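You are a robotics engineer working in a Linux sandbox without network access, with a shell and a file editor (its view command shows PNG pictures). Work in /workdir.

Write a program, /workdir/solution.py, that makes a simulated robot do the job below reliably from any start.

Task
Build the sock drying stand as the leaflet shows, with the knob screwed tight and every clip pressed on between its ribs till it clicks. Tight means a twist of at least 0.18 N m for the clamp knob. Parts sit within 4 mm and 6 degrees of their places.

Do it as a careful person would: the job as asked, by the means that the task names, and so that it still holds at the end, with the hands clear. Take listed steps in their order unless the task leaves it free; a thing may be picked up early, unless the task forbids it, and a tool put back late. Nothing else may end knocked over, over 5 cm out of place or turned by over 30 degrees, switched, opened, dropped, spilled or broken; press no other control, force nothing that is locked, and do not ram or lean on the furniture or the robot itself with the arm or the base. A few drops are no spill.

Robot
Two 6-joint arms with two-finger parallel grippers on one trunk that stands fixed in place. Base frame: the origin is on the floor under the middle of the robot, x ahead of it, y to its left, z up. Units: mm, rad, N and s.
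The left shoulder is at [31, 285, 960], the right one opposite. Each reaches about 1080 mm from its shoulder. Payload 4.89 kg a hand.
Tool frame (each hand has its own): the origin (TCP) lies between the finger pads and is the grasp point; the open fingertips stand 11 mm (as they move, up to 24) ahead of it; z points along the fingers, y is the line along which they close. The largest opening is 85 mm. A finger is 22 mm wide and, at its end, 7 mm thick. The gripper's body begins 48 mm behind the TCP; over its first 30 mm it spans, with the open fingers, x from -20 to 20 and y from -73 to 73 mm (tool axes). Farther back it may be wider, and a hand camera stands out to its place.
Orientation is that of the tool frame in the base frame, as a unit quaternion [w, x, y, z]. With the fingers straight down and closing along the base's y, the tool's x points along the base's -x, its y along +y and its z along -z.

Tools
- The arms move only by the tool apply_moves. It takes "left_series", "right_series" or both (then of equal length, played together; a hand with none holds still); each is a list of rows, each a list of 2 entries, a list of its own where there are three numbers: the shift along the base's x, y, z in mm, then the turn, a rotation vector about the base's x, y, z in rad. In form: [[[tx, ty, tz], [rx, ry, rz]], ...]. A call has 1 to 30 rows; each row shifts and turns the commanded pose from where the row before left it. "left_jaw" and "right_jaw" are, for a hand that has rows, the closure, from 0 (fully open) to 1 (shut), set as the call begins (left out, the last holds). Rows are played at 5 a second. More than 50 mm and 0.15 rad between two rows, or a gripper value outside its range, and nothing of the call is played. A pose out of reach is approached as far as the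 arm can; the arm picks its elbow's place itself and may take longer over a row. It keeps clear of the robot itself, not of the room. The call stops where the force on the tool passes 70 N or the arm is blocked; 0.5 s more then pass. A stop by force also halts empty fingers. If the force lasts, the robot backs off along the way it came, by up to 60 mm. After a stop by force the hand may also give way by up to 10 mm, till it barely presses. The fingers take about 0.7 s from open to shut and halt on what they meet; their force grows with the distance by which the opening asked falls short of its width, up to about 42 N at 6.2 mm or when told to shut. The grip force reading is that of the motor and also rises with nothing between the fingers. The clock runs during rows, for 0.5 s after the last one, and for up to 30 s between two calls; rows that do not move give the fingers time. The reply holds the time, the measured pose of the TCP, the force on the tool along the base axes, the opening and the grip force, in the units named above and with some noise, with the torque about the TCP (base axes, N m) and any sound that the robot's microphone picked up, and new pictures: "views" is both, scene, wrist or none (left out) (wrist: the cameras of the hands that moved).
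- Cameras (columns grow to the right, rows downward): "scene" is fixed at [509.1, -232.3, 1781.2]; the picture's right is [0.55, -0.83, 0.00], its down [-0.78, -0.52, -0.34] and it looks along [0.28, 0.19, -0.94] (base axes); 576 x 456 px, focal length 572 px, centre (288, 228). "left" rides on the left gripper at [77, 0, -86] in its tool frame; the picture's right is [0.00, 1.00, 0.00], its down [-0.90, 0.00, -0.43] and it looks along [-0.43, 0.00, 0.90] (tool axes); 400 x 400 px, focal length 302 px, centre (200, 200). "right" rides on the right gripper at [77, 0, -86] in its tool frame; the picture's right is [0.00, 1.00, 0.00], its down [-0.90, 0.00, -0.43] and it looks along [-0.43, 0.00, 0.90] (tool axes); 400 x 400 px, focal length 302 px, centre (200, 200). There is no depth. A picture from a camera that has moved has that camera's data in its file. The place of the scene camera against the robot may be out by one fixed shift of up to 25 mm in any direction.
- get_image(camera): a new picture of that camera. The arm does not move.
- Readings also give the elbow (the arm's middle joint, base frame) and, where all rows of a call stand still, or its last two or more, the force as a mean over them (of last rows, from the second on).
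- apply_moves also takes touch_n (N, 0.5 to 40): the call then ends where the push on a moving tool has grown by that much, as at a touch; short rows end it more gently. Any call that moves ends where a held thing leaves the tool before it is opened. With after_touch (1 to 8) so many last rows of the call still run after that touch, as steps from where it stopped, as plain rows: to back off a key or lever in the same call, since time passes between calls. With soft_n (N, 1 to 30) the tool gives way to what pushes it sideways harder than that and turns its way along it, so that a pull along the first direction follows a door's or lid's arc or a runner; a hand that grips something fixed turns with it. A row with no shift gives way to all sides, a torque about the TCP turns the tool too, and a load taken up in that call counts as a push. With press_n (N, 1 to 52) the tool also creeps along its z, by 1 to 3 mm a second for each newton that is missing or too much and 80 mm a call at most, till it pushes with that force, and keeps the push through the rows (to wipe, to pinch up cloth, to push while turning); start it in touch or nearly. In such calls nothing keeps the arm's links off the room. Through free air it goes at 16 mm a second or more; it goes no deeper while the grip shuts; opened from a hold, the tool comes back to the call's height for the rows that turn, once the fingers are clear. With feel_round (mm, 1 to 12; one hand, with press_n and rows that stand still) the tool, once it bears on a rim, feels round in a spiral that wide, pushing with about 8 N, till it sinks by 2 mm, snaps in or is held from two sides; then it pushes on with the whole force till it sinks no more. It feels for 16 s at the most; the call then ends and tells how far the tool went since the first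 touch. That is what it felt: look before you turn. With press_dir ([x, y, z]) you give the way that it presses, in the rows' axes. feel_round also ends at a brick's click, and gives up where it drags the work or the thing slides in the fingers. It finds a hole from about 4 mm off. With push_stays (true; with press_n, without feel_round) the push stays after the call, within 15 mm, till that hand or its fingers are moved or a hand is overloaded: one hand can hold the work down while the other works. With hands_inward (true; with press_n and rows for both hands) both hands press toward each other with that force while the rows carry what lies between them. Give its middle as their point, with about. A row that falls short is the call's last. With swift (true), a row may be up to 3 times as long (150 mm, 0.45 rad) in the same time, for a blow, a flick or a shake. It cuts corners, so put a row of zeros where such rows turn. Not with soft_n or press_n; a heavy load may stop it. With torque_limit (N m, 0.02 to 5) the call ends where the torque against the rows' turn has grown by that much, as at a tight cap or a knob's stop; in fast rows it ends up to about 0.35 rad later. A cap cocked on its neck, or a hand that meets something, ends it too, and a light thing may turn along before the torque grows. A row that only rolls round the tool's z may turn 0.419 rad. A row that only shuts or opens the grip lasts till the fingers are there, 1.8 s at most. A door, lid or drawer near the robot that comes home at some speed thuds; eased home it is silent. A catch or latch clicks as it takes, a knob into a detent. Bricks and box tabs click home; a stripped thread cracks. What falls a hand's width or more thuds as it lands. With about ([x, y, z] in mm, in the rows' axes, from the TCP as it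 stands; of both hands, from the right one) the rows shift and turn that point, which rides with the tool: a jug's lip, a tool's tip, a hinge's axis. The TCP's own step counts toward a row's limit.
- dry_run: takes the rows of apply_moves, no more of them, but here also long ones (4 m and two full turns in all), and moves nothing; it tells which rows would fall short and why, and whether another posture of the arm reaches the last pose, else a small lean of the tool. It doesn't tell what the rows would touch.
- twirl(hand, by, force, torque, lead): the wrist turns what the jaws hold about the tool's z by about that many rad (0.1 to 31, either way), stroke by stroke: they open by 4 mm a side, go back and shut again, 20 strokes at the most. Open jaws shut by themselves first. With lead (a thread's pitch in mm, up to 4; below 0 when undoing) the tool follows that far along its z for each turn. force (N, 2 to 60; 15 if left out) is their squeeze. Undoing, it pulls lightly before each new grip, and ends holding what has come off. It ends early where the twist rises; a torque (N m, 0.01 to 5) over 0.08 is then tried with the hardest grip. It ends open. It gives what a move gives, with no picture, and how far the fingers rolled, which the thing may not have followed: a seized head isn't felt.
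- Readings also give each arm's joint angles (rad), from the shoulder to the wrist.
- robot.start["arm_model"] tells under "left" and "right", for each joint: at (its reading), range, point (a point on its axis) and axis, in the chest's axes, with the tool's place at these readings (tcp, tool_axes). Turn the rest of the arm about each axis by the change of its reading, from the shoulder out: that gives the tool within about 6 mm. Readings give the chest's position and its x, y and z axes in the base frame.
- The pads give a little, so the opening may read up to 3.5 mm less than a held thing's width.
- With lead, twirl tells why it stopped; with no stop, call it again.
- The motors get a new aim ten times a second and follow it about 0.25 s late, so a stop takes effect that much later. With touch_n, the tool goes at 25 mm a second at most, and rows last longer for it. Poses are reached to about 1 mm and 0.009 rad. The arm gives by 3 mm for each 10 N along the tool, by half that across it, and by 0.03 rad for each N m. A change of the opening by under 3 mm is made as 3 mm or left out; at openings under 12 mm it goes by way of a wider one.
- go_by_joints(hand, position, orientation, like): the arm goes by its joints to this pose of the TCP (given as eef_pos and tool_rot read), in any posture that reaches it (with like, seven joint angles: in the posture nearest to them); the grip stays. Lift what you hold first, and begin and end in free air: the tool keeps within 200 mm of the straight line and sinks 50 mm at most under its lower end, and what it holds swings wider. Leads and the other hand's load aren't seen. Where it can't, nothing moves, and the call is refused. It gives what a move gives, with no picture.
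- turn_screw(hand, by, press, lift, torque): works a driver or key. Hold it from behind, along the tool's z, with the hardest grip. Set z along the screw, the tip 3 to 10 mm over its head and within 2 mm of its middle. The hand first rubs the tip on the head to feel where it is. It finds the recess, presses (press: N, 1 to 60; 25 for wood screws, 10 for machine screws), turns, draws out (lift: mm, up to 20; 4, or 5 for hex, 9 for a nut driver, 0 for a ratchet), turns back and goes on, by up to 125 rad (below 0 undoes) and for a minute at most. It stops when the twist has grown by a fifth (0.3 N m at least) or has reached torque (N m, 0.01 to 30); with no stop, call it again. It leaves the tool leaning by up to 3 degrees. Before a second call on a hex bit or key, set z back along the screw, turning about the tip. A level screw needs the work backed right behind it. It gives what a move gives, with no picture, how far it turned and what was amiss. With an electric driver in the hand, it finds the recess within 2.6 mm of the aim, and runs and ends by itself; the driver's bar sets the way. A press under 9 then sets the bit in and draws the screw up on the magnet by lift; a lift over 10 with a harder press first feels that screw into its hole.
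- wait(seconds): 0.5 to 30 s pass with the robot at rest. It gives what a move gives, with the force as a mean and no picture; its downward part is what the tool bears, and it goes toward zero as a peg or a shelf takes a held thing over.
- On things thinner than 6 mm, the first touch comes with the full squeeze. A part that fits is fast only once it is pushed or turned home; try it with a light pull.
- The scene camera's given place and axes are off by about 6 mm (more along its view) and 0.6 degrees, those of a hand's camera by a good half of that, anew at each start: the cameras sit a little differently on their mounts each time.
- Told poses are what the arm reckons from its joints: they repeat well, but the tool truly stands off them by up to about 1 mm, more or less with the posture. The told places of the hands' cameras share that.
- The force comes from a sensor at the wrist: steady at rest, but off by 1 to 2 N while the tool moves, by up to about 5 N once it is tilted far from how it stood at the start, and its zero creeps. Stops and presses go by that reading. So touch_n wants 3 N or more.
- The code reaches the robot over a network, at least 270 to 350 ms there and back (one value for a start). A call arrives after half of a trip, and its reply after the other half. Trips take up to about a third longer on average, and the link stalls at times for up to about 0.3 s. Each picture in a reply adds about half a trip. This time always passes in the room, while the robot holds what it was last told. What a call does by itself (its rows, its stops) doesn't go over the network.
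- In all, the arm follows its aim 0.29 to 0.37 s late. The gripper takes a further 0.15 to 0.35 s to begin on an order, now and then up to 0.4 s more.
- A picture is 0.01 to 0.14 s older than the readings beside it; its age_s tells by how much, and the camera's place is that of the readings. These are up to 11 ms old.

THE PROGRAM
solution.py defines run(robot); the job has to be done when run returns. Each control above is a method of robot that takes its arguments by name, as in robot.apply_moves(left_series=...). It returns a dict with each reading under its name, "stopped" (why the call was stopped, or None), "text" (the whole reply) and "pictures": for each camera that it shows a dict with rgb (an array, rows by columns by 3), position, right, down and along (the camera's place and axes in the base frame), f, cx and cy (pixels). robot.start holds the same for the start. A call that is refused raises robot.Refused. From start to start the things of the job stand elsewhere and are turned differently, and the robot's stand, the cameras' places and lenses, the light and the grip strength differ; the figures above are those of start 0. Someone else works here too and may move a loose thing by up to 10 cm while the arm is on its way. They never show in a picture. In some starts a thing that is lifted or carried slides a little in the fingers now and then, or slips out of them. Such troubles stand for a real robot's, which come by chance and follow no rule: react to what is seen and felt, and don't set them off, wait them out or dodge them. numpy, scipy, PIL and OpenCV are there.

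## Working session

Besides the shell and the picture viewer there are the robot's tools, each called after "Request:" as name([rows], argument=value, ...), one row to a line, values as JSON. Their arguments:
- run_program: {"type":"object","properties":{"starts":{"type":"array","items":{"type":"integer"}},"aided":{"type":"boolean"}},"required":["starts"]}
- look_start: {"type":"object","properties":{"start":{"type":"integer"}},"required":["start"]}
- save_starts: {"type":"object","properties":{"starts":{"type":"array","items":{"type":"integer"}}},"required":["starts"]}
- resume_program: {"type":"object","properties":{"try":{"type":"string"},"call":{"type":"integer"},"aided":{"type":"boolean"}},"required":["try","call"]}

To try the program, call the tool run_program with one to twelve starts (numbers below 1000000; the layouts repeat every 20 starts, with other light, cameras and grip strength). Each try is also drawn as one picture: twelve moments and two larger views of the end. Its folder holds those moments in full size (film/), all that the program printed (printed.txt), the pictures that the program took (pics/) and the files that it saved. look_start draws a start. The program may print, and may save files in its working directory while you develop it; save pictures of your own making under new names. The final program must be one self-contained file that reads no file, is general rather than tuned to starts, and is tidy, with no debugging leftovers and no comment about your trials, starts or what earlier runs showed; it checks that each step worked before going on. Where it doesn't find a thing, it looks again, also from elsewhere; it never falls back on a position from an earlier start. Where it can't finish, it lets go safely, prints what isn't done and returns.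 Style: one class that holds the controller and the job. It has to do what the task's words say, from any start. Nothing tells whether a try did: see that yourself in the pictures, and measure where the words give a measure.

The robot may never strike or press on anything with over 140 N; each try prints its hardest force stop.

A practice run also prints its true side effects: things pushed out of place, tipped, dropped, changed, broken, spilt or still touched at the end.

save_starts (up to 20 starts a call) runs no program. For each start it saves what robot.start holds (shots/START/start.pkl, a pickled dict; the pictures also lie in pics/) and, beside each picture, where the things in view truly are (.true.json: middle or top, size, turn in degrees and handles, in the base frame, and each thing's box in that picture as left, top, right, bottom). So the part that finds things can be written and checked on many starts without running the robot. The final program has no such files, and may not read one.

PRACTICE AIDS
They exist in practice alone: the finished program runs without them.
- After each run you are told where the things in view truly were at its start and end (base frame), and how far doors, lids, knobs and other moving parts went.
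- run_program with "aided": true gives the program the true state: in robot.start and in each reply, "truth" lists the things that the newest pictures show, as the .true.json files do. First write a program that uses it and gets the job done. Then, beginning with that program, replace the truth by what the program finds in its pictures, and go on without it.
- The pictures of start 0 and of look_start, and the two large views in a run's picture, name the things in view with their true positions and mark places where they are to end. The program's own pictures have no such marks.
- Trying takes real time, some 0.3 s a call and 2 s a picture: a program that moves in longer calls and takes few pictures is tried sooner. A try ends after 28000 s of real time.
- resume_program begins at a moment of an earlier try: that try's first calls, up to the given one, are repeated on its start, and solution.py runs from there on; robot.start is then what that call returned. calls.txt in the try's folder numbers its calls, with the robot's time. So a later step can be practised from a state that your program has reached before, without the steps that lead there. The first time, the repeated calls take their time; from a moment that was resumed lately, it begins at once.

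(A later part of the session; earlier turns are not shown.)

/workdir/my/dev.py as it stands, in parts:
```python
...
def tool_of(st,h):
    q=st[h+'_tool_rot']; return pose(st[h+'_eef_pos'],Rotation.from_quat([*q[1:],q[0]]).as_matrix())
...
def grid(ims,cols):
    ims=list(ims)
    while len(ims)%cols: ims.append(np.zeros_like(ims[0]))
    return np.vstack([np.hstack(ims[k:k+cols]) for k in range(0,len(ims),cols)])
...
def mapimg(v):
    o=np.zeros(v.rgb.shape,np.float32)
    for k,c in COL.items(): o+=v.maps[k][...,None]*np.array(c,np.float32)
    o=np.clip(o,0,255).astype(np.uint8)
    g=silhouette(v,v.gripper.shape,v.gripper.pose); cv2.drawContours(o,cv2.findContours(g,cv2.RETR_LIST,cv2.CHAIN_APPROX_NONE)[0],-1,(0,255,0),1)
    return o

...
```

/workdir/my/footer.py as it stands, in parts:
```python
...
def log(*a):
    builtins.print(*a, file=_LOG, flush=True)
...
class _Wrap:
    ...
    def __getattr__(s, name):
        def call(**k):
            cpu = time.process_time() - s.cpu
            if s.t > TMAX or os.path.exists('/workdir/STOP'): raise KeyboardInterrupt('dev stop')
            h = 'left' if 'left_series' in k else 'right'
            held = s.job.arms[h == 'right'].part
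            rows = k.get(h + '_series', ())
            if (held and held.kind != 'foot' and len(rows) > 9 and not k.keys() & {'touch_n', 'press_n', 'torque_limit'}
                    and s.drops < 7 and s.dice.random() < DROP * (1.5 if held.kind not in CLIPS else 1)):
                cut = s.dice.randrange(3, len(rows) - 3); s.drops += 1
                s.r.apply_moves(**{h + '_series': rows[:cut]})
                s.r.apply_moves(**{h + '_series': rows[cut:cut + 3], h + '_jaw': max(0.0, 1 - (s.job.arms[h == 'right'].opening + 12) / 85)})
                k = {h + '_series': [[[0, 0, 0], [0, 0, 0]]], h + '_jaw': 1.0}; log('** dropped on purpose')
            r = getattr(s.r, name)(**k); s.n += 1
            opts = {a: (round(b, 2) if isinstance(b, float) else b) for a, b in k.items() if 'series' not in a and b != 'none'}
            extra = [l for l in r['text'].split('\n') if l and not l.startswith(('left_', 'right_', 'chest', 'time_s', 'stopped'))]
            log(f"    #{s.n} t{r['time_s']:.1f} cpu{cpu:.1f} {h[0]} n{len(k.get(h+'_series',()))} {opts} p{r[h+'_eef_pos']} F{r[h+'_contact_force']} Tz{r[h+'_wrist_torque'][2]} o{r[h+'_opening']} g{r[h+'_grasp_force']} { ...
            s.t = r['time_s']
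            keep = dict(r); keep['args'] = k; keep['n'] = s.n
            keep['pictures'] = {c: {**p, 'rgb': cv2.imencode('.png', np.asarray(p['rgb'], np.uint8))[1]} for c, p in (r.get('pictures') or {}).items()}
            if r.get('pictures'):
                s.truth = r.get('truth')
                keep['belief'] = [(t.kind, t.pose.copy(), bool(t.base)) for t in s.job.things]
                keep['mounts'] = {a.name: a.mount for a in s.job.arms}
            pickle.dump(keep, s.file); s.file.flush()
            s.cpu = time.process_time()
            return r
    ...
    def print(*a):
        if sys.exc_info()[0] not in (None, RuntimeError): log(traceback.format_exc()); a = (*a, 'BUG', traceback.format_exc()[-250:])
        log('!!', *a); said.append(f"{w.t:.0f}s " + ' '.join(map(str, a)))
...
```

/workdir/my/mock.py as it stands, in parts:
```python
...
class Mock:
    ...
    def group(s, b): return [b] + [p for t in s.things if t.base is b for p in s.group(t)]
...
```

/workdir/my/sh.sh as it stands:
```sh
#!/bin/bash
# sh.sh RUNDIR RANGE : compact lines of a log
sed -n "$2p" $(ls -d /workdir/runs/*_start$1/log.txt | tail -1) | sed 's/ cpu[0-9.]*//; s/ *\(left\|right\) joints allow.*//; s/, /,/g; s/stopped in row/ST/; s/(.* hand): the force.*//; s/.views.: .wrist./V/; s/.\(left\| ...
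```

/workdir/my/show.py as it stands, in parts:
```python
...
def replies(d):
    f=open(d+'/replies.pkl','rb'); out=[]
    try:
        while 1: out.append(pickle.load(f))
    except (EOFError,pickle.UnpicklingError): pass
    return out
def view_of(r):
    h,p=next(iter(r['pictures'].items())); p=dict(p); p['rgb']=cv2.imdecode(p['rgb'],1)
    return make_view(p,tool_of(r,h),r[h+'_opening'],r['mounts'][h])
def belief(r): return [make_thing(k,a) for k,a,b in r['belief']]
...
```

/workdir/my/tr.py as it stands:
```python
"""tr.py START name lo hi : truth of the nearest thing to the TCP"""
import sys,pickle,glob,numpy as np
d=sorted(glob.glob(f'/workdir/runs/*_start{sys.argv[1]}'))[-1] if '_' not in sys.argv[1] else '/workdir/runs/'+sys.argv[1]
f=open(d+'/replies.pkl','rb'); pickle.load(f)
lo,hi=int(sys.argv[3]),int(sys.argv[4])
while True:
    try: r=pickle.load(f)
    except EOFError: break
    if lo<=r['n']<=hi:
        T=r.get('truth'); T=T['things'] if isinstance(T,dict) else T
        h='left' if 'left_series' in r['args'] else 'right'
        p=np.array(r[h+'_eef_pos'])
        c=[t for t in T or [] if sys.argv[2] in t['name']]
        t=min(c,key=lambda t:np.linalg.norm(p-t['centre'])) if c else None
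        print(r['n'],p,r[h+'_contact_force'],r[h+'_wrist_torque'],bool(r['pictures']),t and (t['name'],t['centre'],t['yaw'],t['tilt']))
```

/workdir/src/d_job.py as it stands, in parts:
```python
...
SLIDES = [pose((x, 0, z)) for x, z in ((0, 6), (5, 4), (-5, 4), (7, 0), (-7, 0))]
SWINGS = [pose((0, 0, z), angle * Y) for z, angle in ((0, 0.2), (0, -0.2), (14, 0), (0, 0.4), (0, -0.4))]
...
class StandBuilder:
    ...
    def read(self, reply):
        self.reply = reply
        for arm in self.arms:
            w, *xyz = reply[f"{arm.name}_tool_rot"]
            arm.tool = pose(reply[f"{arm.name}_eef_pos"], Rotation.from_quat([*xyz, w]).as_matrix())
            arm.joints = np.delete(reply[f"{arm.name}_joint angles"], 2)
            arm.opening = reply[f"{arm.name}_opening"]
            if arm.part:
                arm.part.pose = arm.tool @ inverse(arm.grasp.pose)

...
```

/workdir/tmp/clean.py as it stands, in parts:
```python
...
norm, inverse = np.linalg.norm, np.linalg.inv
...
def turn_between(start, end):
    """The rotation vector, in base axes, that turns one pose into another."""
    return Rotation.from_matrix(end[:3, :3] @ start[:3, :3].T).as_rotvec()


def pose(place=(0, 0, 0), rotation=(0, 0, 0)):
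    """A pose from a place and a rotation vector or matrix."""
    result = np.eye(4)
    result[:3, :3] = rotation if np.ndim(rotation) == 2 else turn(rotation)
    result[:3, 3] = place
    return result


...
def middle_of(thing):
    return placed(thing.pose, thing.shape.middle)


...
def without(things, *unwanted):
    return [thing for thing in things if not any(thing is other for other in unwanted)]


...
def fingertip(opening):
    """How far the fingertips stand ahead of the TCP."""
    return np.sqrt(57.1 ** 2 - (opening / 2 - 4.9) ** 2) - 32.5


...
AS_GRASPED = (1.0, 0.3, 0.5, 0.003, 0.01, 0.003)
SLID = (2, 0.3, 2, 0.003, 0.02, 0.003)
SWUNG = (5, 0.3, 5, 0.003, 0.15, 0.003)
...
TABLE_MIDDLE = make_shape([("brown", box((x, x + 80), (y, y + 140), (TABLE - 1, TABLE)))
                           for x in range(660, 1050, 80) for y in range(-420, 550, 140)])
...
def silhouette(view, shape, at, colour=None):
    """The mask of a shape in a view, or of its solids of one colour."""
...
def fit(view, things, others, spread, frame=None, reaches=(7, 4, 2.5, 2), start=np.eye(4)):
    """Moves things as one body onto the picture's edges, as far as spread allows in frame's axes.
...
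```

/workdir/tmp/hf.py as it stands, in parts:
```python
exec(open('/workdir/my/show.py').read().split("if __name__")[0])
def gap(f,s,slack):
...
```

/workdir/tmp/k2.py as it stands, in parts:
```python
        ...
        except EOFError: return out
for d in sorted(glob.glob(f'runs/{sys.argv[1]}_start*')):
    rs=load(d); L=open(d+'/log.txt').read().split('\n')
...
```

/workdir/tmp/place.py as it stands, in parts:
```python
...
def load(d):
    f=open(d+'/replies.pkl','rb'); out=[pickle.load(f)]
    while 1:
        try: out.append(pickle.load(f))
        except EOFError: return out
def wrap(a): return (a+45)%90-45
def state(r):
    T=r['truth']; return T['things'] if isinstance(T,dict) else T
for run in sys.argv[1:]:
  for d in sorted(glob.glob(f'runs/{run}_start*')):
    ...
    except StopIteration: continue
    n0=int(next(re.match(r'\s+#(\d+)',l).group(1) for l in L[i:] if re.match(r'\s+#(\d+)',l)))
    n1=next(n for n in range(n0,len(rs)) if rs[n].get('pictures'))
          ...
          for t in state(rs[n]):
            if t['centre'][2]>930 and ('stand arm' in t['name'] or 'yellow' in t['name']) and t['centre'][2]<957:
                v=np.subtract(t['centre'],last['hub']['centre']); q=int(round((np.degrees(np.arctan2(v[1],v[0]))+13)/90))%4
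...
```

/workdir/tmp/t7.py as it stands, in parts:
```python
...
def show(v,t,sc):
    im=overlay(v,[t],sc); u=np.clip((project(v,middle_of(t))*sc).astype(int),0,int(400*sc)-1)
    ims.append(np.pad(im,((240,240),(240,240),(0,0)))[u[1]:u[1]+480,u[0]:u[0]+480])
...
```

```bash
cd /workdir; python tmp/place.py 023 2>&1 | cut -c1-200; grep -H Setback runs/023_*/log.txt | cut -c6-120; n=$(grep -n "Setback" runs/023_start422/log.txt | head -1 | cut -d: -f1); grep -n "Setback\|carry_out\|^search" runs/023_start422/log.txt | cut -c1-200
```

```text
023_start412 f-14 p+1 h+1 a+1+1+1+1 | f-14 p+1 h+0 a+1+0+1+0 | f-14 p+0 h+0 a+0+0+1+0 [-0.1, -0.1, 0.9, 1.1] 
023_start413 f-13 p+0 h+0 a+0+0+0+0 | f-13 p+1 h+0 a+0+1+1+1 | f-13 p+0 h-1 a-1+0+0+0 [-2.1, -0.4, -0.4, -0.1] 
023_start414 f-14 p+0 h+0 a+0+0+0+0 | f-14 p+0 h+1 a+2+1+1+1 | f-14 p+0 h+1 a+1+2+1+2 [1.6, 5.0, 2.3, 2.1] ***
023_start415 f-13 p+0 h+0 a+0+0+0+0 | f-13 p+1 h+0 a+0+0+0+0 | f-13 p+0 h-2 a-1-1-2-1 [-3.3, -2.3, -4.3, -3.0] ***
023_start416 f-13 p+0 h-1 a-1-1-1-1 | f-14 p+1 h+1 a+2+1+1+1 | f-14 p+0 h+0 a+1+1+0+0 [1.9, 3.1, -1.1, -1.3] 
023_start417 f-13 p+0 h+0 a+0+0+0+0 | f-13 p+1 h+0 a+1+1+1+1 | f-13 p+0 h-1 a-1+0-1+0 [-2.3, 0.8, -2.1, -1.1] 
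023_start418 f-13 p+0 h+0 a+0+0+0+0 | f-13 p+0 h+0 a+0+0+0+0 | f-13 p+0 h-1 a-1+0-1+0 [-1.3, -1.1, -2.3, 0.8] 
023_start419 f-13 p+0 h+0 a+0+0+0+0 | f-13 p+1 h+1 a+1+1+1+1 | f-13 p+0 h+0 a+0+0+0+0 [-1.3, 0.6, 0.8, -0.1] 
023_start420 f-13 p+0 h+0 a+0+0+0+0 | f-16 p+0 h-1 a+0+0-1+0 | f-16 p+0 h-1 a+0+0-1+1 [-0.7, -0.7, -2.9, 0.3] 
023_start421 f-13 p+0 h+0 a+0+0+0+0 | f-13 p+1 h+1 a+1+1+1+2 | f-13 p+0 h+0 a+0+1+0+0 [0.8, 0.8, -0.4, 0.8] 
023_start423 f-13 p+0 h+0 a+0+0+0+0 | f-13 p+1 h+1 a+2+1+1+1 | f-13 p+0 h+0 a+1+1+0+0 [0.8, 2.8, -1.1, -0.1] 
023_start412/log.txt:!! Setback: the blue slipped out of the hand.
023_start412/log.txt:!! Setback: the fingers did not get the blue.
023_start412/log.txt:!! Setback: the hub does not go into its seat.
023_start413/log.txt:!! Setback: the arm slipped out of the hand.
023_start415/log.txt:!! Setback: the hub is not where it was.
023_start418/log.txt:!! Setback: the yellow slipped out of the hand.
023_start418/log.txt:!! Setback: the yellow slipped out of the hand.
023_start419/log.txt:!! Setback: the fingers did not get the arm.
023_start420/log.txt:!! Setback: the arm slipped out of the hand.
023_start420/log.txt:!! Setback: the arm slipped out of the hand.
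023_start420/log.txt:!! Setback: the blue slipped out of the hand.
023_start421/log.txt:!! Setback: the fingers did not get the blue.
023_start422/log.txt:!! Setback: the arm does not go into its seat.
023_start422/log.txt:!! Setback: the arm is nowhere to be seen.
023_start422/log.txt:!! Setback: the arm is nowhere to be seen.
023_start422/log.txt:!! Setback: the arm is nowhere to be seen.
8:search 
12:carry_out plan(hub@[752.0, -91.0, 740.0] up[-0.0, -0.0, 1.0] left w58 dir[-0.0, -0.0, -1.0] cost3.2 SETDOWN@[828.2, 457.9, 740.0] hd90.0 up[0.0, 0.0, 1.0])
36:carry_out plan(pole@[645.0, 216.0, 753.0] up[-1.0, 0.0, -0.0] left w16 dir[0.04, -0.71, -0.71] cost2.3 seat@[714.0, -1.0, 752.0])
60:carry_out plan(hub@[828.0, 458.0, 740.0] up[0.0, -0.0, 1.0] left w58 dir[0.0, 0.0, -1.0] cost0.7 seat@[719.0, -4.0, 930.0])
79:carry_out plan(arm@[897.0, 441.0, 764.0] up[-0.0, 0.0, 1.0] left w12 dir[0.0, 0.0, -1.0] cost1.5 seat@[710.0, -20.0, 954.0])
100:carry_out plan(arm@[749.0, 478.0, 746.0] up[0.0, 1.0, 0.0] left w14 dir[-0.0, -0.0, -1.0] cost0.1 HANDOVER@[678.0, 299.0, 961.0] seat@[716.0, 12.0, 955.0])
134:carry_out plan(arm@[736.0, 269.0, 746.0] up[0.0, 1.0, 0.0] left w14 dir[0.0, -0.0, -1.0] cost0.8 HANDOVER@[678.0, 299.0, 961.0] seat@[733.0, -5.0, 954.0])
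171:carry_out plan(arm@[978.0, 180.0, 746.0] up[-0.0, 1.0, -0.0] left w14 dir[0.0, -0.0, -1.0] cost0.9 HANDOVER@[692.0, 239.0, 871.0] seat@[698.0, 2.0, 955.0])
227:!! Setback: the arm does not go into its seat.
233:search 
269:!! Setback: the arm is nowhere to be seen.
270:search 
305:!! Setback: the arm is nowhere to be seen.
306:search 
339:!! Setback: the arm is nowhere to be seen.
```

```bash
cd /workdir && cat > tmp/unw.py <<'E'
import pickle,sys,glob,re,numpy as np
exec(open('tmp/place.py').read().split('for run in')[0])
for d in sorted(glob.glob(f'runs/{sys.argv[1]}_start*')):
    L=open(d+'/log.txt').read().split('\n')
    if 'UNWIND' not in L: continue
    rs=load(d); i=L.index('UNWIND'); n0=int(re.match(r'\s+#(\d+)',L[i+1]).group(1))
    out=[]
    for n in range(n0-1,n0+5):
        r=rs[n]; T=state(r); g=lambda k:[t for t in T if k in t['name']]
        h='left' if 'left_series' in r['args'] else 'right'
        if n==n0-1: j0=r[h+'_joint angles'][-1]; k0=g('knob')[0]['yaw']-g('pole')[0]['yaw']
        f=g('foot')[0]['yaw']; c=g('hub')[0]['centre']
        a=[wrap(np.degrees(np.arctan2(t['centre'][1]-c[1],t['centre'][0]-c[0]))-f) for t in g('stand arm')]
        out.append(f"{np.degrees(r[h+'_joint angles'][-1]-j0):+.1f}:T{r[h+'_wrist_torque'][2]:+.2f} p{wrap(g('pole')[0]['yaw']-f):+.0f} a{np.mean(a):+.1f} k{g('knob')[0]['yaw']-g('pole')[0]['yaw']-k0:+.0f}")
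    print(d[-3:],' | '.join(out))
E
python tmp/unw.py 023
```

```text
412 +0.0:T+0.28 p+0 a-0.6 k+0 | -0.4:T+0.01 p+0 a-0.5 k+0 | -1.4:T-0.14 p+1 a+0.5 k+0 | -2.5:T-0.21 p+1 a+0.8 k+1 | -3.4:T-0.27 p+1 a+0.6 k+2 | -3.5:T+0.01 p+1 a+0.5 k+2
413 +0.0:T+0.28 p-2 a-3.1 k+0 | -0.5:T+0.06 p-1 a-2.6 k-1 | -1.7:T+0.00 p+0 a-1.3 k-1 | -2.5:T-0.02 p+1 a-0.4 k-1 | -3.2:T-0.06 p+1 a+0.2 k+0 | -3.8:T+0.00 p+1 a+0.4 k+0
414 +0.0:T+0.26 p+0 a+0.4 k+0 | -0.3:T-0.07 p+1 a+1.0 k-1 | -1.6:T-0.15 p+1 a+1.0 k+0 | -2.8:T-0.16 p+1 a+1.2 k+1 | -3.5:T-0.13 p+0 a+0.8 k+3 | -3.7:T+0.01 p+0 a+1.0 k+3
415 +0.0:T+0.30 p-2 a-2.9 k+0 | -0.4:T+0.01 p-1 a-2.3 k+0 | -1.6:T+0.00 p+0 a-1.3 k+0 | -2.7:T-0.03 p+1 a-0.2 k+0 | -3.2:T-0.19 p+1 a+0.1 k+0 | -3.1:T+0.00 p+1 a-0.2 k+0
416 +0.0:T+0.33 p-2 a-1.7 k+0 | -0.4:T+0.02 p-1 a-1.4 k+0 | -1.6:T+0.02 p+0 a-0.1 k+0 | -2.5:T-0.02 p+1 a+0.8 k+0 | -3.2:T-0.19 p+1 a+1.3 k+1 | -3.2:T+0.01 p+1 a+1.1 k+0
417 +0.0:T+0.30 p-1 a-1.8 k+0 | -0.4:T+0.01 p+0 a-1.1 k+0 | -1.6:T-0.05 p+1 a-0.0 k+0 | -2.3:T-0.23 p+1 a+0.1 k+0 | -3.7:T-0.23 p+1 a+0.5 k+2 | -4.3:T+0.02 p+1 a+0.5 k+2
418 +0.0:T+0.31 p-1 a-1.6 k+0 | -0.3:T+0.23 p+0 a-1.3 k-1 | -1.2:T-0.06 p+0 a-0.6 k+0 | -2.3:T-0.30 p+1 a-0.2 k+0 | -3.6:T-0.25 p+1 a+0.2 k+1 | -4.2:T+0.01 p+0 a-0.2 k+2
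419 +0.0:T+0.24 p-2 a-2.6 k+0 | -0.3:T+0.08 p-2 a-2.2 k+0 | -1.7:T-0.01 p+0 a-1.1 k-1 | -2.5:T-0.04 p+0 a-0.0 k+0 | -3.4:T-0.07 p+1 a+0.7 k+0 | -3.5:T+0.00 p+1 a+0.9 k+0
420 +0.0:T+0.26 p-1 a-1.3 k+0 | -0.3:T-0.01 p+0 a-0.8 k+0 | -1.3:T-0.15 p+1 a+0.1 k+0 | -2.3:T-0.27 p+0 a-0.1 k+2 | -3.3:T-0.25 p+0 a-0.1 k+3 | -3.2:T+0.01 p+0 a-0.7 k+2
421 +0.0:T+0.33 p-2 a-2.1 k+0 | -0.6:T-0.01 p-1 a-1.6 k-1 | -1.4:T+0.01 p+0 a-0.5 k-1 | -2.6:T+0.00 p+1 a+0.6 k-1 | -3.6:T-0.05 p+2 a+1.2 k-1 | -3.6:T+0.00 p+1 a+1.1 k+0
423 +0.0:T+0.31 p-1 a-1.0 k+0 | -0.2:T+0.02 p-1 a-0.5 k+0 | -1.9:T-0.06 p+1 a+1.0 k+0 | -2.0:T-0.18 p+1 a+1.2 k+0 | -3.4:T-0.25 p+1 a+1.4 k+1 | -3.4:T+0.00 p+1 a+1.2 k+1
```

```bash
cd /workdir && my/sh.sh 422 171,240 165
```

```text
carry_out plan(arm@[978.0,180.0,746.0] up[-0.0,1.0,-0.0] left w14 dir[0.0,-0.0,-1.0] cost0.9 HANDOVER@[692.0,239.0,871.0] seat@[698.0,2.0,955.0])
    #89 t268.8 r n14 {} p[519.6,-450.5,1049.6] F[0.2,-0.6,-0.2] Tz-0.01 o29.7 g0.2
    #90 t273.0 l n16 {V,j0.62} p[898.6,185.7,838.6] F[-1.0,-0.1,0.2] Tz-0.01 o31.6 g0.1
  refit arm@[977.0,179.0,746.0] -> fit(n164 s0.94 w0.75) err[1.0,0.9,0.0] yaw-179/-179.0 tilt90/90
take left arm@[977.0,179.0,746.0] .
    #91 t277.6 l n17 {T} p[896.6,185.2,767.4] F[-0.6,0.3,0.4] Tz0.01 o31.6 g0.0
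    #92 t279.3 l n1 {j1.0} p[896.5,185.2,767.5] F[-0.5,0.3,0.4] Tz0.01 o14.0 g42.1
hand_over left plan(arm@[977.0,179.0,746.0] up[-0.0,1.0,-0.0] left w14 dir[0.0,-0.0,-1.0] cost0.9 HANDOVER@[692.0,239.0,871.0] seat@[698.0,2.0,955.0]) [898.4,186.3,8
    #93 t285.6 l n26 {V} p[759.9,195.5,890.5] F[0.4,2.1,-1.9] Tz0.12 o14.0 g42.0
  see_held arm@[692.0,241.0,872.0] -> None err[-1.4,1.4,-0.2] yaw-41/-40.0 tilt45/45
    #94 t291.1 r n21 {V,j0.65} p[678.8,182.3,924.2] F[-0.2,0.0,-1.7] Tz0.01 o29.7 g0.0
  refit arm@[693.0,239.0,871.0] -> fit(n139 s0.99 w0.94) err[0.1,-0.3,-0.1] yaw-40/-40.0 tilt45/45
take right arm@[693.0,239.0,871.0] .
    #95 t294.6 r n12 {T} p[703.1,206.4,890.0] F[0.3,0.1,-0.9] Tz0.05 o29.7 g0.1
    #96 t296.4 r n1 {j1.0} p[703.0,206.2,890.1] F[-0.4,-0.3,-0.7] Tz0.01 o12.0 g41.8
    #97 t298.0 l n1 {j0.62} p[760.0,195.3,890.7] F[0.2,1.9,-1.1] Tz0.12 o31.6 g0.1
    #98 t299.9 l n5 {V} p[781.8,221.2,924.3] F[-0.5,0.8,-1.2] Tz0.09 o31.6 g0.0
    #99 t305.1 l n20 {} p[520.0,450.7,1050.0] F[-0.7,0.0,-0.1] Tz-0.01 o31.6 g0.1
seat_part right . None
    #100 t312.2 r n30 {} p[757.8,40.6,1045.0] F[0.1,-0.3,-1.2] Tz-0.01 o12.0 g41.3
    #101 t314.7 r n8 {V} p[662.5,10.3,1031.4] F[0.1,-0.2,-0.4] Tz0.0 o12.0 g41.8
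  see_held arm@[693.0,4.0,1005.0] -> None err[3.7,-0.5,0.0] yaw167/167.0 tilt0/0
  refit pole@[714.0,0.0,752.0] -> fit(n448 s0.92 w0.87) err[-0.5,0.6,-0.5] yaw-13/167.0 tilt0/1
  refit hub@[714.0,-1.0,930.0] -> fit(n447 s0.92 w0.88) err[-1.3,1.0,0.0] yaw77/77.0 tilt2/2
  refit arm@[735.0,-5.0,953.0] -> fit(n39 s1.00 w1.00) err[-0.9,0.8,0.7] yaw-13/-13.0 tilt4/5
  refit arm@[711.0,-21.0,954.0] -> fit(n101 s0.82 w0.77) err[-1.0,1.0,-0.0] yaw-103/-103.0 tilt3/4
  refit arm@[720.0,19.0,954.0] -> fit(n106 s0.83 w0.82) err[-1.9,0.8,-1.4] yaw77/77.0 tilt4/4
    #102 t316.9 r n4 {} p[666.6,9.3,1007.5] F[0.1,-0.2,0.1] Tz-0.02 o12.0 g41.8
    #103 t318.2 r n2 {T} p[665.4,9.4,1004.2] F[0.1,-0.6,0.8] Tz-0.01 o12.0 g41.8
    #104 t320.4 r n14 {T} p[666.4,9.6,1001.8] F[-0.8,0.1,1.0] Tz-0.02 o12.0 g41.9 ST 7 
    #105 t323.1 r n17 {T} p[665.0,9.6,1001.7] F[0.0,-1.2,1.2] Tz-0.02 o12.0 g41.4 ST 9 
    #106 t325.8 r n17 {T} p[667.0,8.9,1001.4] F[-0.4,-0.5,0.3] Tz0.01 o12.0 g41.5 ST 9 
    #107 t328.5 r n17 {T} p[663.9,9.9,1001.8] F[-0.4,-1.0,0.6] Tz0.01 o12.0 g41.4 ST 10 
    #108 t331.2 r n17 {T} p[667.8,9.2,1001.8] F[0.7,-0.9,1.5] Tz-0.01 o12.0 g41.6 ST 9 
    #109 t333.8 r n17 {T} p[665.1,9.1,1002.0] F[0.4,-0.5,1.2] Tz0.03 o12.0 g41.7 ST 9 
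  push_home arm@[696.0,3.0,975.0] -> False err[6.3,-1.5,-29.4] yaw167/167.0 tilt0/0
    #110 t335.2 r n2 {} p[665.0,8.2,1002.3] F[-0.2,-0.7,-1.1] Tz0.01 o12.0 g42.3
    #111 t337.0 r n4 {T} p[665.0,8.2,1015.6] F[0.5,-0.2,-0.6] Tz-0.03 o12.0 g41.7
    #112 t338.8 r n4 {V} p[658.4,11.2,1031.9] F[-0.2,-0.1,-0.9] Tz0.0 o12.0 g41.4
  see_held arm@[694.0,4.0,1004.0] -> None err[8.1,-1.5,0.4] yaw167/167.0 tilt2/0
  refit pole@[714.0,0.0,752.0] -> fit(n454 s0.88 w0.78) err[0.1,0.5,-0.5] yaw-13/167.0 tilt1/1
  refit hub@[715.0,-1.0,930.0] -> fit(n454 s0.88 w0.78) err[-1.4,0.8,0.0] yaw77/77.0 tilt2/2
  refit arm@[736.0,-6.0,953.0] -> fit(n34 s1.00 w1.00) err[-1.1,0.4,0.8] yaw-13/-13.0 tilt4/5
  refit arm@[712.0,-21.0,954.0] -> fit(n104 s0.46 w0.42) err[-1.4,0.7,-0.1] yaw-103/-103.0 tilt3/4
  refit arm@[721.0,18.0,954.0] -> fit(n108 s0.89 w0.88) err[-1.8,0.6,-1.1] yaw77/77.0 tilt4/4
    #113 t341.0 r n4 {} p[661.1,10.3,1007.7] F[0.5,-0.6,0.5] Tz0.01 o12.0 g42.0
    #114 t342.6 r n3 {T} p[661.3,10.5,1003.7] F[-0.3,-0.5,0.4] Tz-0.01 o12.0 g41.9
    #115 t344.7 r n14 {T} p[661.8,11.0,1001.0] F[0.1,-1.0,0.9] Tz0.02 o12.0 g41.9 ST 7 
    #116 t347.4 r n17 {T} p[661.0,9.0,1001.0] F[0.5,-0.4,1.0] Tz0.0 o12.0 g41.6 ST 9 
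    #117 t350.2 r n17 {T} p[659.9,11.3,1000.9] F[-0.4,-0.2,1.7] Tz0.0 o12.0 g41.7 ST 10 
    #118 t352.9 r n17 {T} p[663.7,9.8,1001.1] F[-0.4,-0.4,0.3] Tz0.0 o12.0 g41.7 ST 9 
    #119 t355.8 r n17 {T} p[660.4,10.4,1000.9] F[0.6,-0.9,0.5] Tz-0.01 o12.0 g41.8 ST 10 
    #120 t358.4 r n17 {T} p[663.6,10.2,1001.1] F[0.2,-1.0,1.0] Tz0.01 o12.0 g42.1 ST 9 
  push_home arm@[699.0,3.0,974.0] -> False err[13.9,-2.5,-31.0] yaw167/167.0 tilt0/0
    #121 t359.7 r n2 {} p[663.7,10.1,1001.1] F[0.3,-1.5,0.6] Tz0.01 o12.0 g41.9
    #122 t361.5 r n4 {T} p[663.7,10.2,1015.8] F[0.2,-0.5,0.1] Tz-0.02 o12.0 g41.7
!! Setback: the arm does not go into its seat.
put_away right
let_go right
    #123 t363.4 r n30 {T} p[663.9,10.4,1000.8] F[0.6,-0.6,1.3] Tz0.01 o12.0 g42.0 ST 5 
    #124 t365.0 r n1 {j0.65} p[663.9,10.3,1000.8] F[0.5,-0.6,0.5] Tz0.01 o29.7 g0.0
    #125 t366.9 r n5 {V} p[663.2,10.4,1049.1] F[0.1,-0.6,-0.3] Tz-0.04 o29.7 g0.0
search 
    #126 t369.5 r n7 {V,j0.0} p[636.2,16.4,1123.4] F[0.4,-0.2,-0.4] Tz-0.03 o85.1 g0.2
  refit pole@[714.0,-0.0,752.0] -> fit(n389 s0.92 w0.92) err[0.0,0.7,-0.5] yaw-13/167.0 tilt1/1
  refit hub@[715.0,-1.0,930.0] -> fit(n388 s0.92 w0.89) err[-1.5,1.2,0.0] yaw77/77.0 tilt2/1
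  refit arm@[736.0,-5.0,953.0] -> fit(n44 s0.97 w0.96) err[-1.2,1.0,-0.2] yaw-13/-13.0 tilt4/4
  refit arm@[712.0,-20.0,954.0] -> fit(n77 s0.93 w0.92) err[-1.3,1.2,1.0] yaw-103/-103.0 tilt3/3
  refit arm@[720.0,19.0,954.0] -> fit(n128 s0.96 w0.96) err[-2.0,1.3,-0.6] yaw77/77.0 tilt4/3
  fit_seated arm@[696.0,4.0,955.0] -> fit(n135 s0.03 w0.03) err[-100.0,-60.7,5.9] yaw167/77.0 tilt2/3
```

```bash
cd /workdir && cat my/show.py; python my/tr.py 422 "stand arm" 95 125 | cut -c1-200 | awk 'NR%1==0' | head -32; python my/show.py x2 s422 101 112
```

```text
"""show.py folder n1 n2 ... : pictures of calls with the belief of the NEXT picture-less overlay"""
exec(open('/workdir/my/dev.py').read())
def replies(d):
    f=open(d+'/replies.pkl','rb'); out=[]
    try:
        while 1: out.append(pickle.load(f))
    except (EOFError,pickle.UnpicklingError): pass
    return out
def view_of(r):
    h,p=next(iter(r['pictures'].items())); p=dict(p); p['rgb']=cv2.imdecode(p['rgb'],1)
    return make_view(p,tool_of(r,h),r[h+'_opening'],r['mounts'][h])
def belief(r): return [make_thing(k,a) for k,a,b in r['belief']]
if __name__=='__main__' and len(sys.argv)>1:
    ims=[]; ov=True; sc=1.3
    for a in sys.argv[1:]:
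        if a=='-n': ov=False
        elif a.startswith('x'): sc=float(a[1:])
        elif not a.isdigit():
            d=a if '/' in a else sorted(glob.glob(f'/workdir/runs/*_start{a[1:]}'))[-1]; R={r['n']:r for r in replies(d)[1:]}
        else:
            r=R[int(a)]; v=view_of(r); im=overlay(v,belief(r) if ov else [],sc); cv2.putText(im,d.split('/')[-1][-8:]+' #'+a,(4,14),0,.5,(0,255,0),1); ims.append(im)
    cv2.imwrite('/workdir/tmp/a.png',grid(ims,min(len(ims),max(1,int(1650/(400*sc))))))
95 [703.1 206.4 890. ] [0.3, 0.1, -0.9] [0.01, -0.01, 0.05] False ('stand arm', [741.0, 200.0, 870.0], -40.0, 45)
96 [703.  206.2 890.1] [-0.4, -0.3, -0.7] [0.11, -0.1, 0.01] False ('stand arm', [741.0, 200.0, 870.0], -40.0, 45)
97 [760.  195.3 890.7] [0.2, 1.9, -1.1] [-0.3, 0.08, 0.12] False ('stand arm', [741.0, 200.0, 870.0], -40.0, 45)
98 [781.8 221.2 924.3] [-0.5, 0.8, -1.2] [-0.21, 0.03, 0.09] True ('stand arm', [741.0, 200.0, 870.0], -40.0, 45)
99 [ 520.   450.7 1050. ] [-0.7, 0.0, -0.1] [0.02, -0.09, -0.01] False ('stand arm', [741.0, 200.0, 870.0], -40.0, 45)
100 [ 757.8   40.6 1045. ] [0.1, -0.3, -1.2] [0.05, 0.02, -0.01] False ('stand arm', [735.0, 67.0, 1017.0], 137.0, 7)
101 [ 662.5   10.3 1031.4] [0.1, -0.2, -0.4] [0.05, 0.02, 0.0] True ('stand arm', [629.0, 18.0, 1003.0], 167.0, 0)
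102 [ 666.6    9.3 1007.5] [0.1, -0.2, 0.1] [0.0, 0.01, -0.02] False ('stand arm', [633.0, 17.0, 979.0], 167.0, 1)
103 [ 665.4    9.4 1004.2] [0.1, -0.6, 0.8] [0.09, 0.02, -0.01] False ('stand arm', [632.0, 17.0, 976.0], 167.0, 0)
104 [ 666.4    9.6 1001.8] [-0.8, 0.1, 1.0] [-0.04, -0.11, -0.02] False ('stand arm', [633.0, 18.0, 973.0], 167.0, 0)
105 [ 665.     9.6 1001.7] [0.0, -1.2, 1.2] [0.16, -0.01, -0.02] False ('stand arm', [631.0, 18.0, 974.0], 167.0, 1)
106 [ 667.     8.9 1001.4] [-0.4, -0.5, 0.3] [0.07, -0.07, 0.01] False ('stand arm', [633.0, 17.0, 973.0], 167.0, 0)
107 [ 663.9    9.9 1001.8] [-0.4, -1.0, 0.6] [0.16, -0.06, 0.01] False ('stand arm', [630.0, 18.0, 974.0], 167.0, 1)
108 [ 667.8    9.2 1001.8] [0.7, -0.9, 1.5] [0.1, 0.09, -0.01] False ('stand arm', [634.0, 17.0, 973.0], 167.0, 0)
109 [ 665.1    9.1 1002. ] [0.4, -0.5, 1.2] [0.07, 0.04, 0.03] False ('stand arm', [631.0, 17.0, 974.0], 167.0, 1)
110 [ 665.     8.2 1002.3] [-0.2, -0.7, -1.1] [0.09, -0.02, 0.01] False ('stand arm', [631.0, 16.0, 974.0], 167.0, 1)
111 [ 665.     8.2 1015.6] [0.5, -0.2, -0.6] [0.02, 0.08, -0.03] False ('stand arm', [631.0, 16.0, 988.0], 167.0, 1)
112 [ 658.4   11.2 1031.9] [-0.2, -0.1, -0.9] [0.03, -0.02, 0.0] True ('stand arm', [625.0, 19.0, 1004.0], 167.0, 0)
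113 [ 661.1   10.3 1007.7] [0.5, -0.6, 0.5] [0.08, 0.07, 0.01] False ('stand arm', [628.0, 18.0, 979.0], 167.0, 1)
114 [ 661.3   10.5 1003.7] [-0.3, -0.5, 0.4] [0.05, -0.05, -0.01] False ('stand arm', [628.0, 19.0, 974.0], 167.0, 1)
115 [ 661.8   11.  1001. ] [0.1, -1.0, 0.9] [0.16, 0.0, 0.02] False ('stand arm', [629.0, 19.0, 972.0], 167.0, 1)
116 [ 661.    9. 1001.] [0.5, -0.4, 1.0] [0.08, 0.1, 0.0] False ('stand arm', [628.0, 17.0, 972.0], 167.0, 1)
117 [ 659.9   11.3 1000.9] [-0.4, -0.2, 1.7] [0.02, -0.06, 0.0] False ('stand arm', [627.0, 19.0, 972.0], 167.0, 1)
118 [ 663.7    9.8 1001.1] [-0.4, -0.4, 0.3] [0.09, -0.06, 0.0] False ('stand arm', [631.0, 18.0, 972.0], 167.0, 1)
119 [ 660.4   10.4 1000.9] [0.6, -0.9, 0.5] [0.13, 0.08, -0.01] False ('stand arm', [628.0, 18.0, 972.0], 167.0, 1)
120 [ 663.6   10.2 1001.1] [0.2, -1.0, 1.0] [0.17, 0.04, 0.01] False ('stand arm', [630.0, 18.0, 972.0], 167.0, 1)
121 [ 663.7   10.1 1001.1] [0.3, -1.5, 0.6] [0.23, 0.06, 0.01] False ('stand arm', [630.0, 18.0, 972.0], 167.0, 1)
122 [ 663.7   10.2 1015.8] [0.2, -0.5, 0.1] [0.08, 0.01, -0.02] False ('stand arm', [630.0, 18.0, 987.0], 167.0, 1)
123 [ 663.9   10.4 1000.8] [0.6, -0.6, 1.3] [0.1, 0.07, 0.01] False ('stand arm', [631.0, 18.0, 972.0], 167.0, 1)
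124 [ 663.9   10.3 1000.8] [0.5, -0.6, 0.5] [0.07, 0.1, 0.01] False ('stand arm', [699.0, -82.0, 950.0], -103.0, 3)
125 [ 663.2   10.4 1049.1] [0.1, -0.6, -0.3] [0.09, 0.0, -0.04] True ('stand arm', [699.0, -82.0, 950.0], -103.0, 3)
```

View /workdir/tmp/a.png

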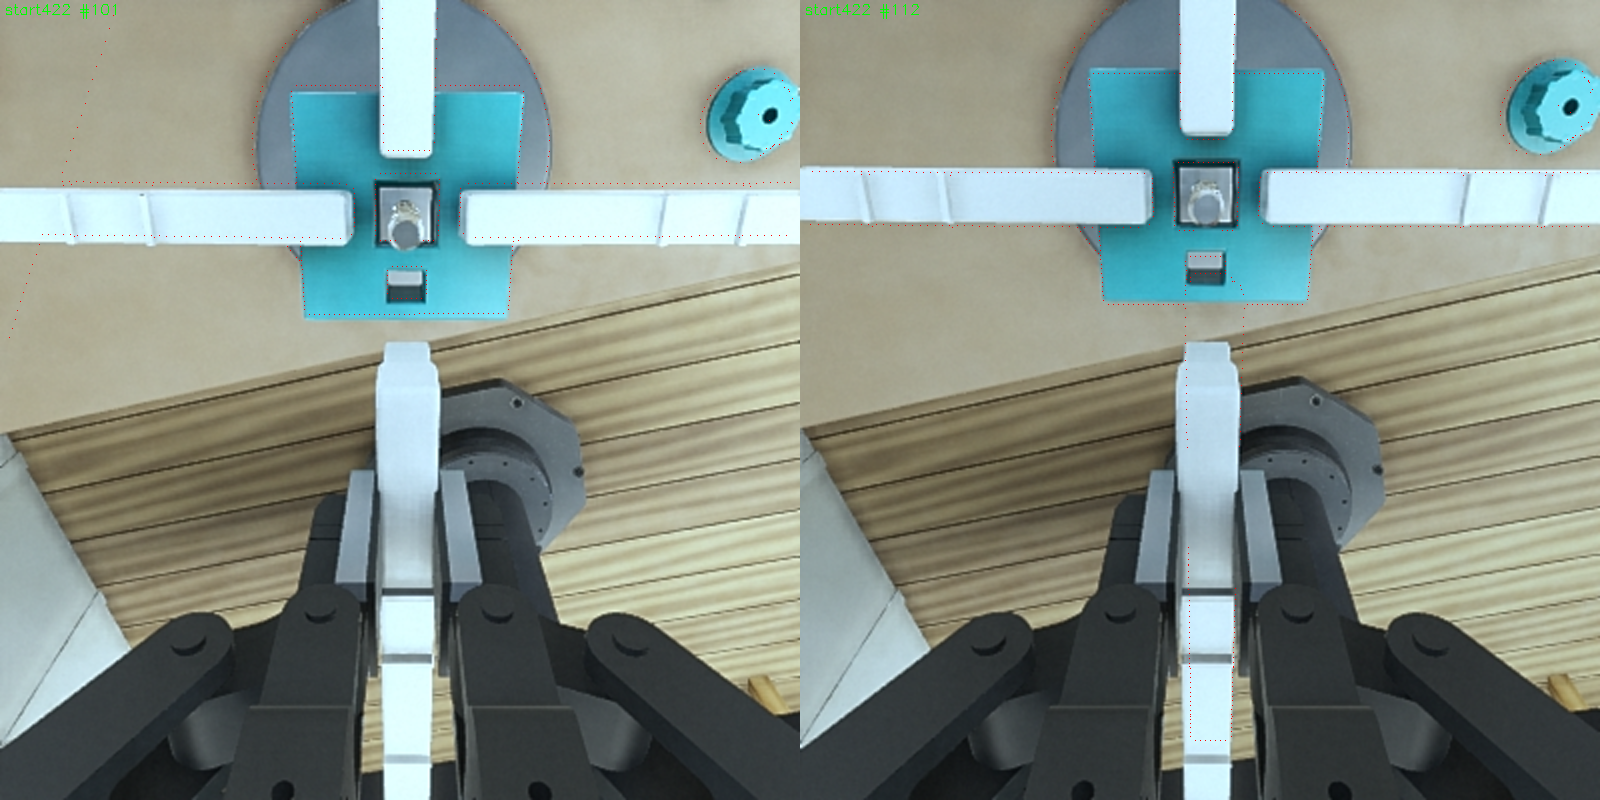

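```bash
cd /workdir && export OPENBLAS_NUM_THREADS=1 && cat my/dev.py | head -30; ls my/*.py; cat > tmp/h422.py <<'E'
import sys; sys.argv=sys.argv[:1]
exec(open('/workdir/my/show.py').read())
R={r['n']:r for r in replies('runs/023_start422')[1:]}
r=R[101]; v=view_of(r); B=belief(r)
tool=tool_of(r,'right'); prev=tool_of(R[100],'right')
part=min([t for t in B if t.kind=='arm'],key=lambda t:norm(middle_of(t)-prev[:3,3]))
g=inverse(part.pose)@prev
for n in (101,112):
    r=R[n]; v=view_of(r); tool=tool_of(r,'right'); part.pose=tool@inverse(g)
    pads=tool@pose((fingertip(12)-8)*Z); others=[v.gripper,*without(B,part)]
    def rep(name,res):
        p=res.motion@part.pose; d=inverse(part.pose)@p
        print(n,name,f"n{res.count} s{res.share:.2f} w{res.weakest:.2f}",d[:3,3].round(1),np.degrees(turn_between(np.eye(4),d)).round(1))
    rep('grasped',fit(v,[part],others,AS_GRASPED,pads))
    for sp,st,nm in ((SLID,SLIDES,'slid'),(SWUNG,SWINGS,'swung')):
        for s in [np.eye(4)]+st: rep(nm+str(s[:3,3]),fit(v,[part],others,sp,pads,(12,7,4,2.5,2),s))
E
python tmp/h422.py
```

```text
import sys,glob,pickle,time
exec(''.join(open(f).read() for f in sorted(glob.glob('/workdir/src/[a-d]_*.py'))))
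def tool_of(st,h):
    q=st[h+'_tool_rot']; return pose(st[h+'_eef_pos'],Rotation.from_quat([*q[1:],q[0]]).as_matrix())
def load(run):
    return pickle.load(open(f'/workdir/runs/{run}/shots.pkl','rb'))
def vw(sh,mount=(0,0,0)):
    h=sh['cam']; return make_view(sh['pic'],tool_of(sh['state'],h),sh['state'][h+'_opening'],np.array(mount,float))
def grid(ims,cols):
    ims=list(ims)
    while len(ims)%cols: ims.append(np.zeros_like(ims[0]))
    return np.vstack([np.hstack(ims[k:k+cols]) for k in range(0,len(ims),cols)])
COL=dict(blue=(255,0,0),teal=(200,200,0),yellow=(0,255,255),white=(255,255,255),grey=(160,60,160),tan=(0,70,160))
def mapimg(v):
    o=np.zeros(v.rgb.shape,np.float32)
    for k,c in COL.items(): o+=v.maps[k][...,None]*np.array(c,np.float32)
    o=np.clip(o,0,255).astype(np.uint8)
    g=silhouette(v,v.gripper.shape,v.gripper.pose); cv2.drawContours(o,cv2.findContours(g,cv2.RETR_LIST,cv2.CHAIN_APPROX_NONE)[0],-1,(0,255,0),1)
    return o

def truth_of(S):
    out={}
    for sh in S:
        T=sh['truth']; T=T['things'] if isinstance(T,dict) else T
        for t in T or []: out[(t['name'],tuple(np.round(np.array(t['centre'])/8)))]=t
    return list(out.values())
def kind_of(t): return t['name'].split()[0] if 'clip' in t['name'] else t['name'].split()[-1]
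def overlay(v,things,scale=2,others=None):
    im=cv2.resize(v.rgb[...,::-1].astype(np.uint8),None,fx=scale,fy=scale,interpolation=cv2.INTER_CUBIC)
    for t in things:
my/base.py
my/cases.py
my/colour.py
my/cshow.py
my/dev.py
my/drops.py
my/e1.py
my/e2.py
my/e3.py
my/e4.py
my/e5.py
my/footer.py
my/held.py
my/heldscore.py
my/hyp.py
my/hyp2.py
my/ins.py
my/job.py
my/lean.py
my/lg.py
my/lights.py
my/mock.py
my/mont.py
my/moves.py
my/pix.py
my/pix2.py
my/rect.py
my/score.py
my/show.py
my/stest.py
my/sub.py
my/survey.py
my/tb.py
my/tb2.py
my/tb3.py
my/tfind.py
my/tr.py
101 grasped n135 s0.76 w0.74 [-2.8 -0.7 -0.2] [0.  0.1 0.2]
101 slid[0. 0. 0.] n133 s0.76 w0.75 [-2.8 -0.7 -1. ] [ 0.  -0.2  0.2]
101 slid[0. 0. 6.] n133 s0.76 w0.75 [-2.7 -0.7 -1. ] [ 0.  -0.3  0.2]
101 slid[5. 0. 4.] n133 s0.76 w0.74 [-2.7 -0.7 -1. ] [ 0.  -0.2  0.2]
101 slid[-5.  0.  4.] n129 s0.82 w0.48 [ 2.  -0.7  0.3] [ 0.  -0.5  0.2]
101 slid[7. 0. 0.] n133 s0.76 w0.75 [-2.8 -0.7 -1. ] [ 0.  -0.2  0.2]
101 slid[-7.  0.  0.] n129 s0.82 w0.49 [ 2.  -0.7  0.3] [ 0.  -0.5  0.2]
101 swung[0. 0. 0.] n127 s0.78 w0.75 [-3.1 -0.7 -1.3] [ 0.  -1.7  0.2]
101 swung[0. 0. 0.] n134 s0.78 w0.77 [-2.9 -0.7 -1.7] [ 0.  -1.5  0.2]
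101 swung[0. 0. 0.] n126 s0.83 w0.56 [ 2.1 -0.7 -0.5] [ 0.  -1.4  0.2]
101 swung[ 0.  0. 14.] n134 s0.78 w0.77 [-2.9 -0.7 -1.8] [ 0.  -1.6  0.2]
101 swung[0. 0. 0.] n126 s0.78 w0.76 [-3.1 -0.7 -1.2] [ 0.  -1.6  0.2]
101 swung[0. 0. 0.] n126 s0.78 w0.76 [-3.1 -0.7 -1.3] [ 0.  -1.7  0.2]
112 grasped n130 s0.82 w0.51 [ 1.8 -0.8  0. ] [ 0.  -0.3  0.2]
112 slid[0. 0. 0.] n129 s0.82 w0.44 [ 2.1 -0.8  0.3] [ 0.  -0.4  0.2]
112 slid[0. 0. 6.] n141 s0.72 w0.71 [-6.6 -0.8 -1.9] [0.  0.  0.2]
112 slid[5. 0. 4.] n141 s0.72 w0.71 [-6.6 -0.8 -1.9] [0.  0.  0.2]
112 slid[-5.  0.  4.] n129 s0.82 w0.44 [ 2.1 -0.8  0.3] [ 0.  -0.4  0.2]
112 slid[7. 0. 0.] n141 s0.72 w0.71 [-6.6 -0.8 -1.9] [0.  0.  0.2]
112 slid[-7.  0.  0.] n129 s0.82 w0.44 [ 2.1 -0.8  0.3] [ 0.  -0.4  0.2]
112 swung[0. 0. 0.] n127 s0.82 w0.50 [ 2.2 -0.8 -0.7] [ 0.  -1.5  0.2]
112 swung[0. 0. 0.] n147 s0.66 w0.50 [-6.8 -0.8 -2.5] [ 0.  -0.9  0.2]
112 swung[0. 0. 0.] n127 s0.82 w0.50 [ 2.2 -0.8 -0.7] [ 0.  -1.5  0.2]
112 swung[ 0.  0. 14.] n147 s0.66 w0.50 [-6.8 -0.8 -2.4] [ 0.  -0.9  0.2]
112 swung[0. 0. 0.] n134 s0.75 w0.74 [-7.1 -0.8 -1.9] [ 0.  -1.5  0.2]
112 swung[0. 0. 0.] n134 s0.75 w0.74 [-7.  -0.8 -2.1] [ 0.  -1.6  0.2]
```

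```bash
cd /workdir && export OPENBLAS_NUM_THREADS=1 && cat > tmp/h422b.py <<'E'
import sys; sys.argv=sys.argv[:1]
exec(open('/workdir/my/show.py').read())
R={r['n']:r for r in replies('runs/023_start422')[1:]}
ims=[]
for n in (101,112):
    v=view_of(R[n]); ims+=[v.rgb[...,::-1].astype(np.uint8),mapimg(v)]
    on=silhouette(v,TABLE_MIDDLE,np.eye(4))>0
    print(on.sum(),[ (v.rgb[y-2:y+2,x-2:x+2].mean((0,1)).round(),round(float(v.maps['white'][y,x]),2)) for x,y in ((203,165),(203,180),(100,150),(60,50),(330,80),(203,155))])
cv2.imwrite('tmp/a.png',grid(ims,4))
E
python tmp/h422b.py; cat my/heldscore.py | head -60
```

```text
51196 [(array([181., 183., 168.], dtype=float32), 0.77), (array([194., 227., 245.], dtype=float32), 1.0), (array([179., 179., 160.], dtype=float32), 0.55), (array([167., 167., 147.], dtype=float32), 0.39), (array([188., 190., 175.], dtype=float32), 0.67), (array([ 83., 202., 226.], dtype=float32), 0.0)]
49762 [(array([170., 173., 160.], dtype=float32), 1.0), (array([179., 210., 226.], dtype=float32), 0.95), (array([168., 168., 150.], dtype=float32), 0.61), (array([156., 156., 137.], dtype=float32), 0.45), (array([177., 180., 166.], dtype=float32), 0.94), (array([155., 156., 140.], dtype=float32), 0.62)]
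exec(open('/workdir/my/show.py').read().split("if __name__")[0])
C=[c for c in pickle.load(open('tmp/held.pkl','rb')) if (c['start'],c['r']['n']) not in (('117',181),('117',189),('116',200))]
def mid(k,at): return placed(at,SHAPES[k].middle if k!='arm' else (62,0,-1.5))
TR=[pose((x,0,z)) for x,z in ((0,6),(5,4),(-5,4),(7,0),(-7,0))]
def work(c):
    v=view_of(c['r']); part=make_thing(c['kind'],c['pose']); tool=c['tool']; op=[c['r'][k] for k in c['r'] if k.endswith('opening')][0]
    pads=tool@pose((fingertip(op)-8)*Z); others=[v.gripper]+[make_thing(k,a) for k,a in c['others']]
    R=dict(none=Record(motion=np.eye(4),share=1,weakest=1,count=1),firm=fit(v,[part],others,AS_GRASPED,pads),
      stiff=fit(v,[part],others,(.5,.3,.3,.003,.005,.003),pads,(4,2.5,2)),
      slid=best_fit(v,[part],others,(5,.3,5,.003,.15,.003),pads,SLIDES),
      slid2=best_fit(v,[part],others,(2,.3,2,.003,.02,.003),pads,TR))
    out={}
    for k,r in R.items():
        at=r.motion@c['pose']
        out[k]=((c['t']['centre']-mid(c['kind'],at))@tool[:3,:3],c['t']['tilt']-np.degrees(np.arccos(np.clip(at[2,2],-1,1))),r.share,r.weakest,norm(mid(c['kind'],at)-mid(c['kind'],c['pose'])),r.count)
    return out
with multiprocessing.Pool(2) as p: O=p.map(work,C)
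pickle.dump((C,O),open('tmp/heldO.pkl','wb'))
```

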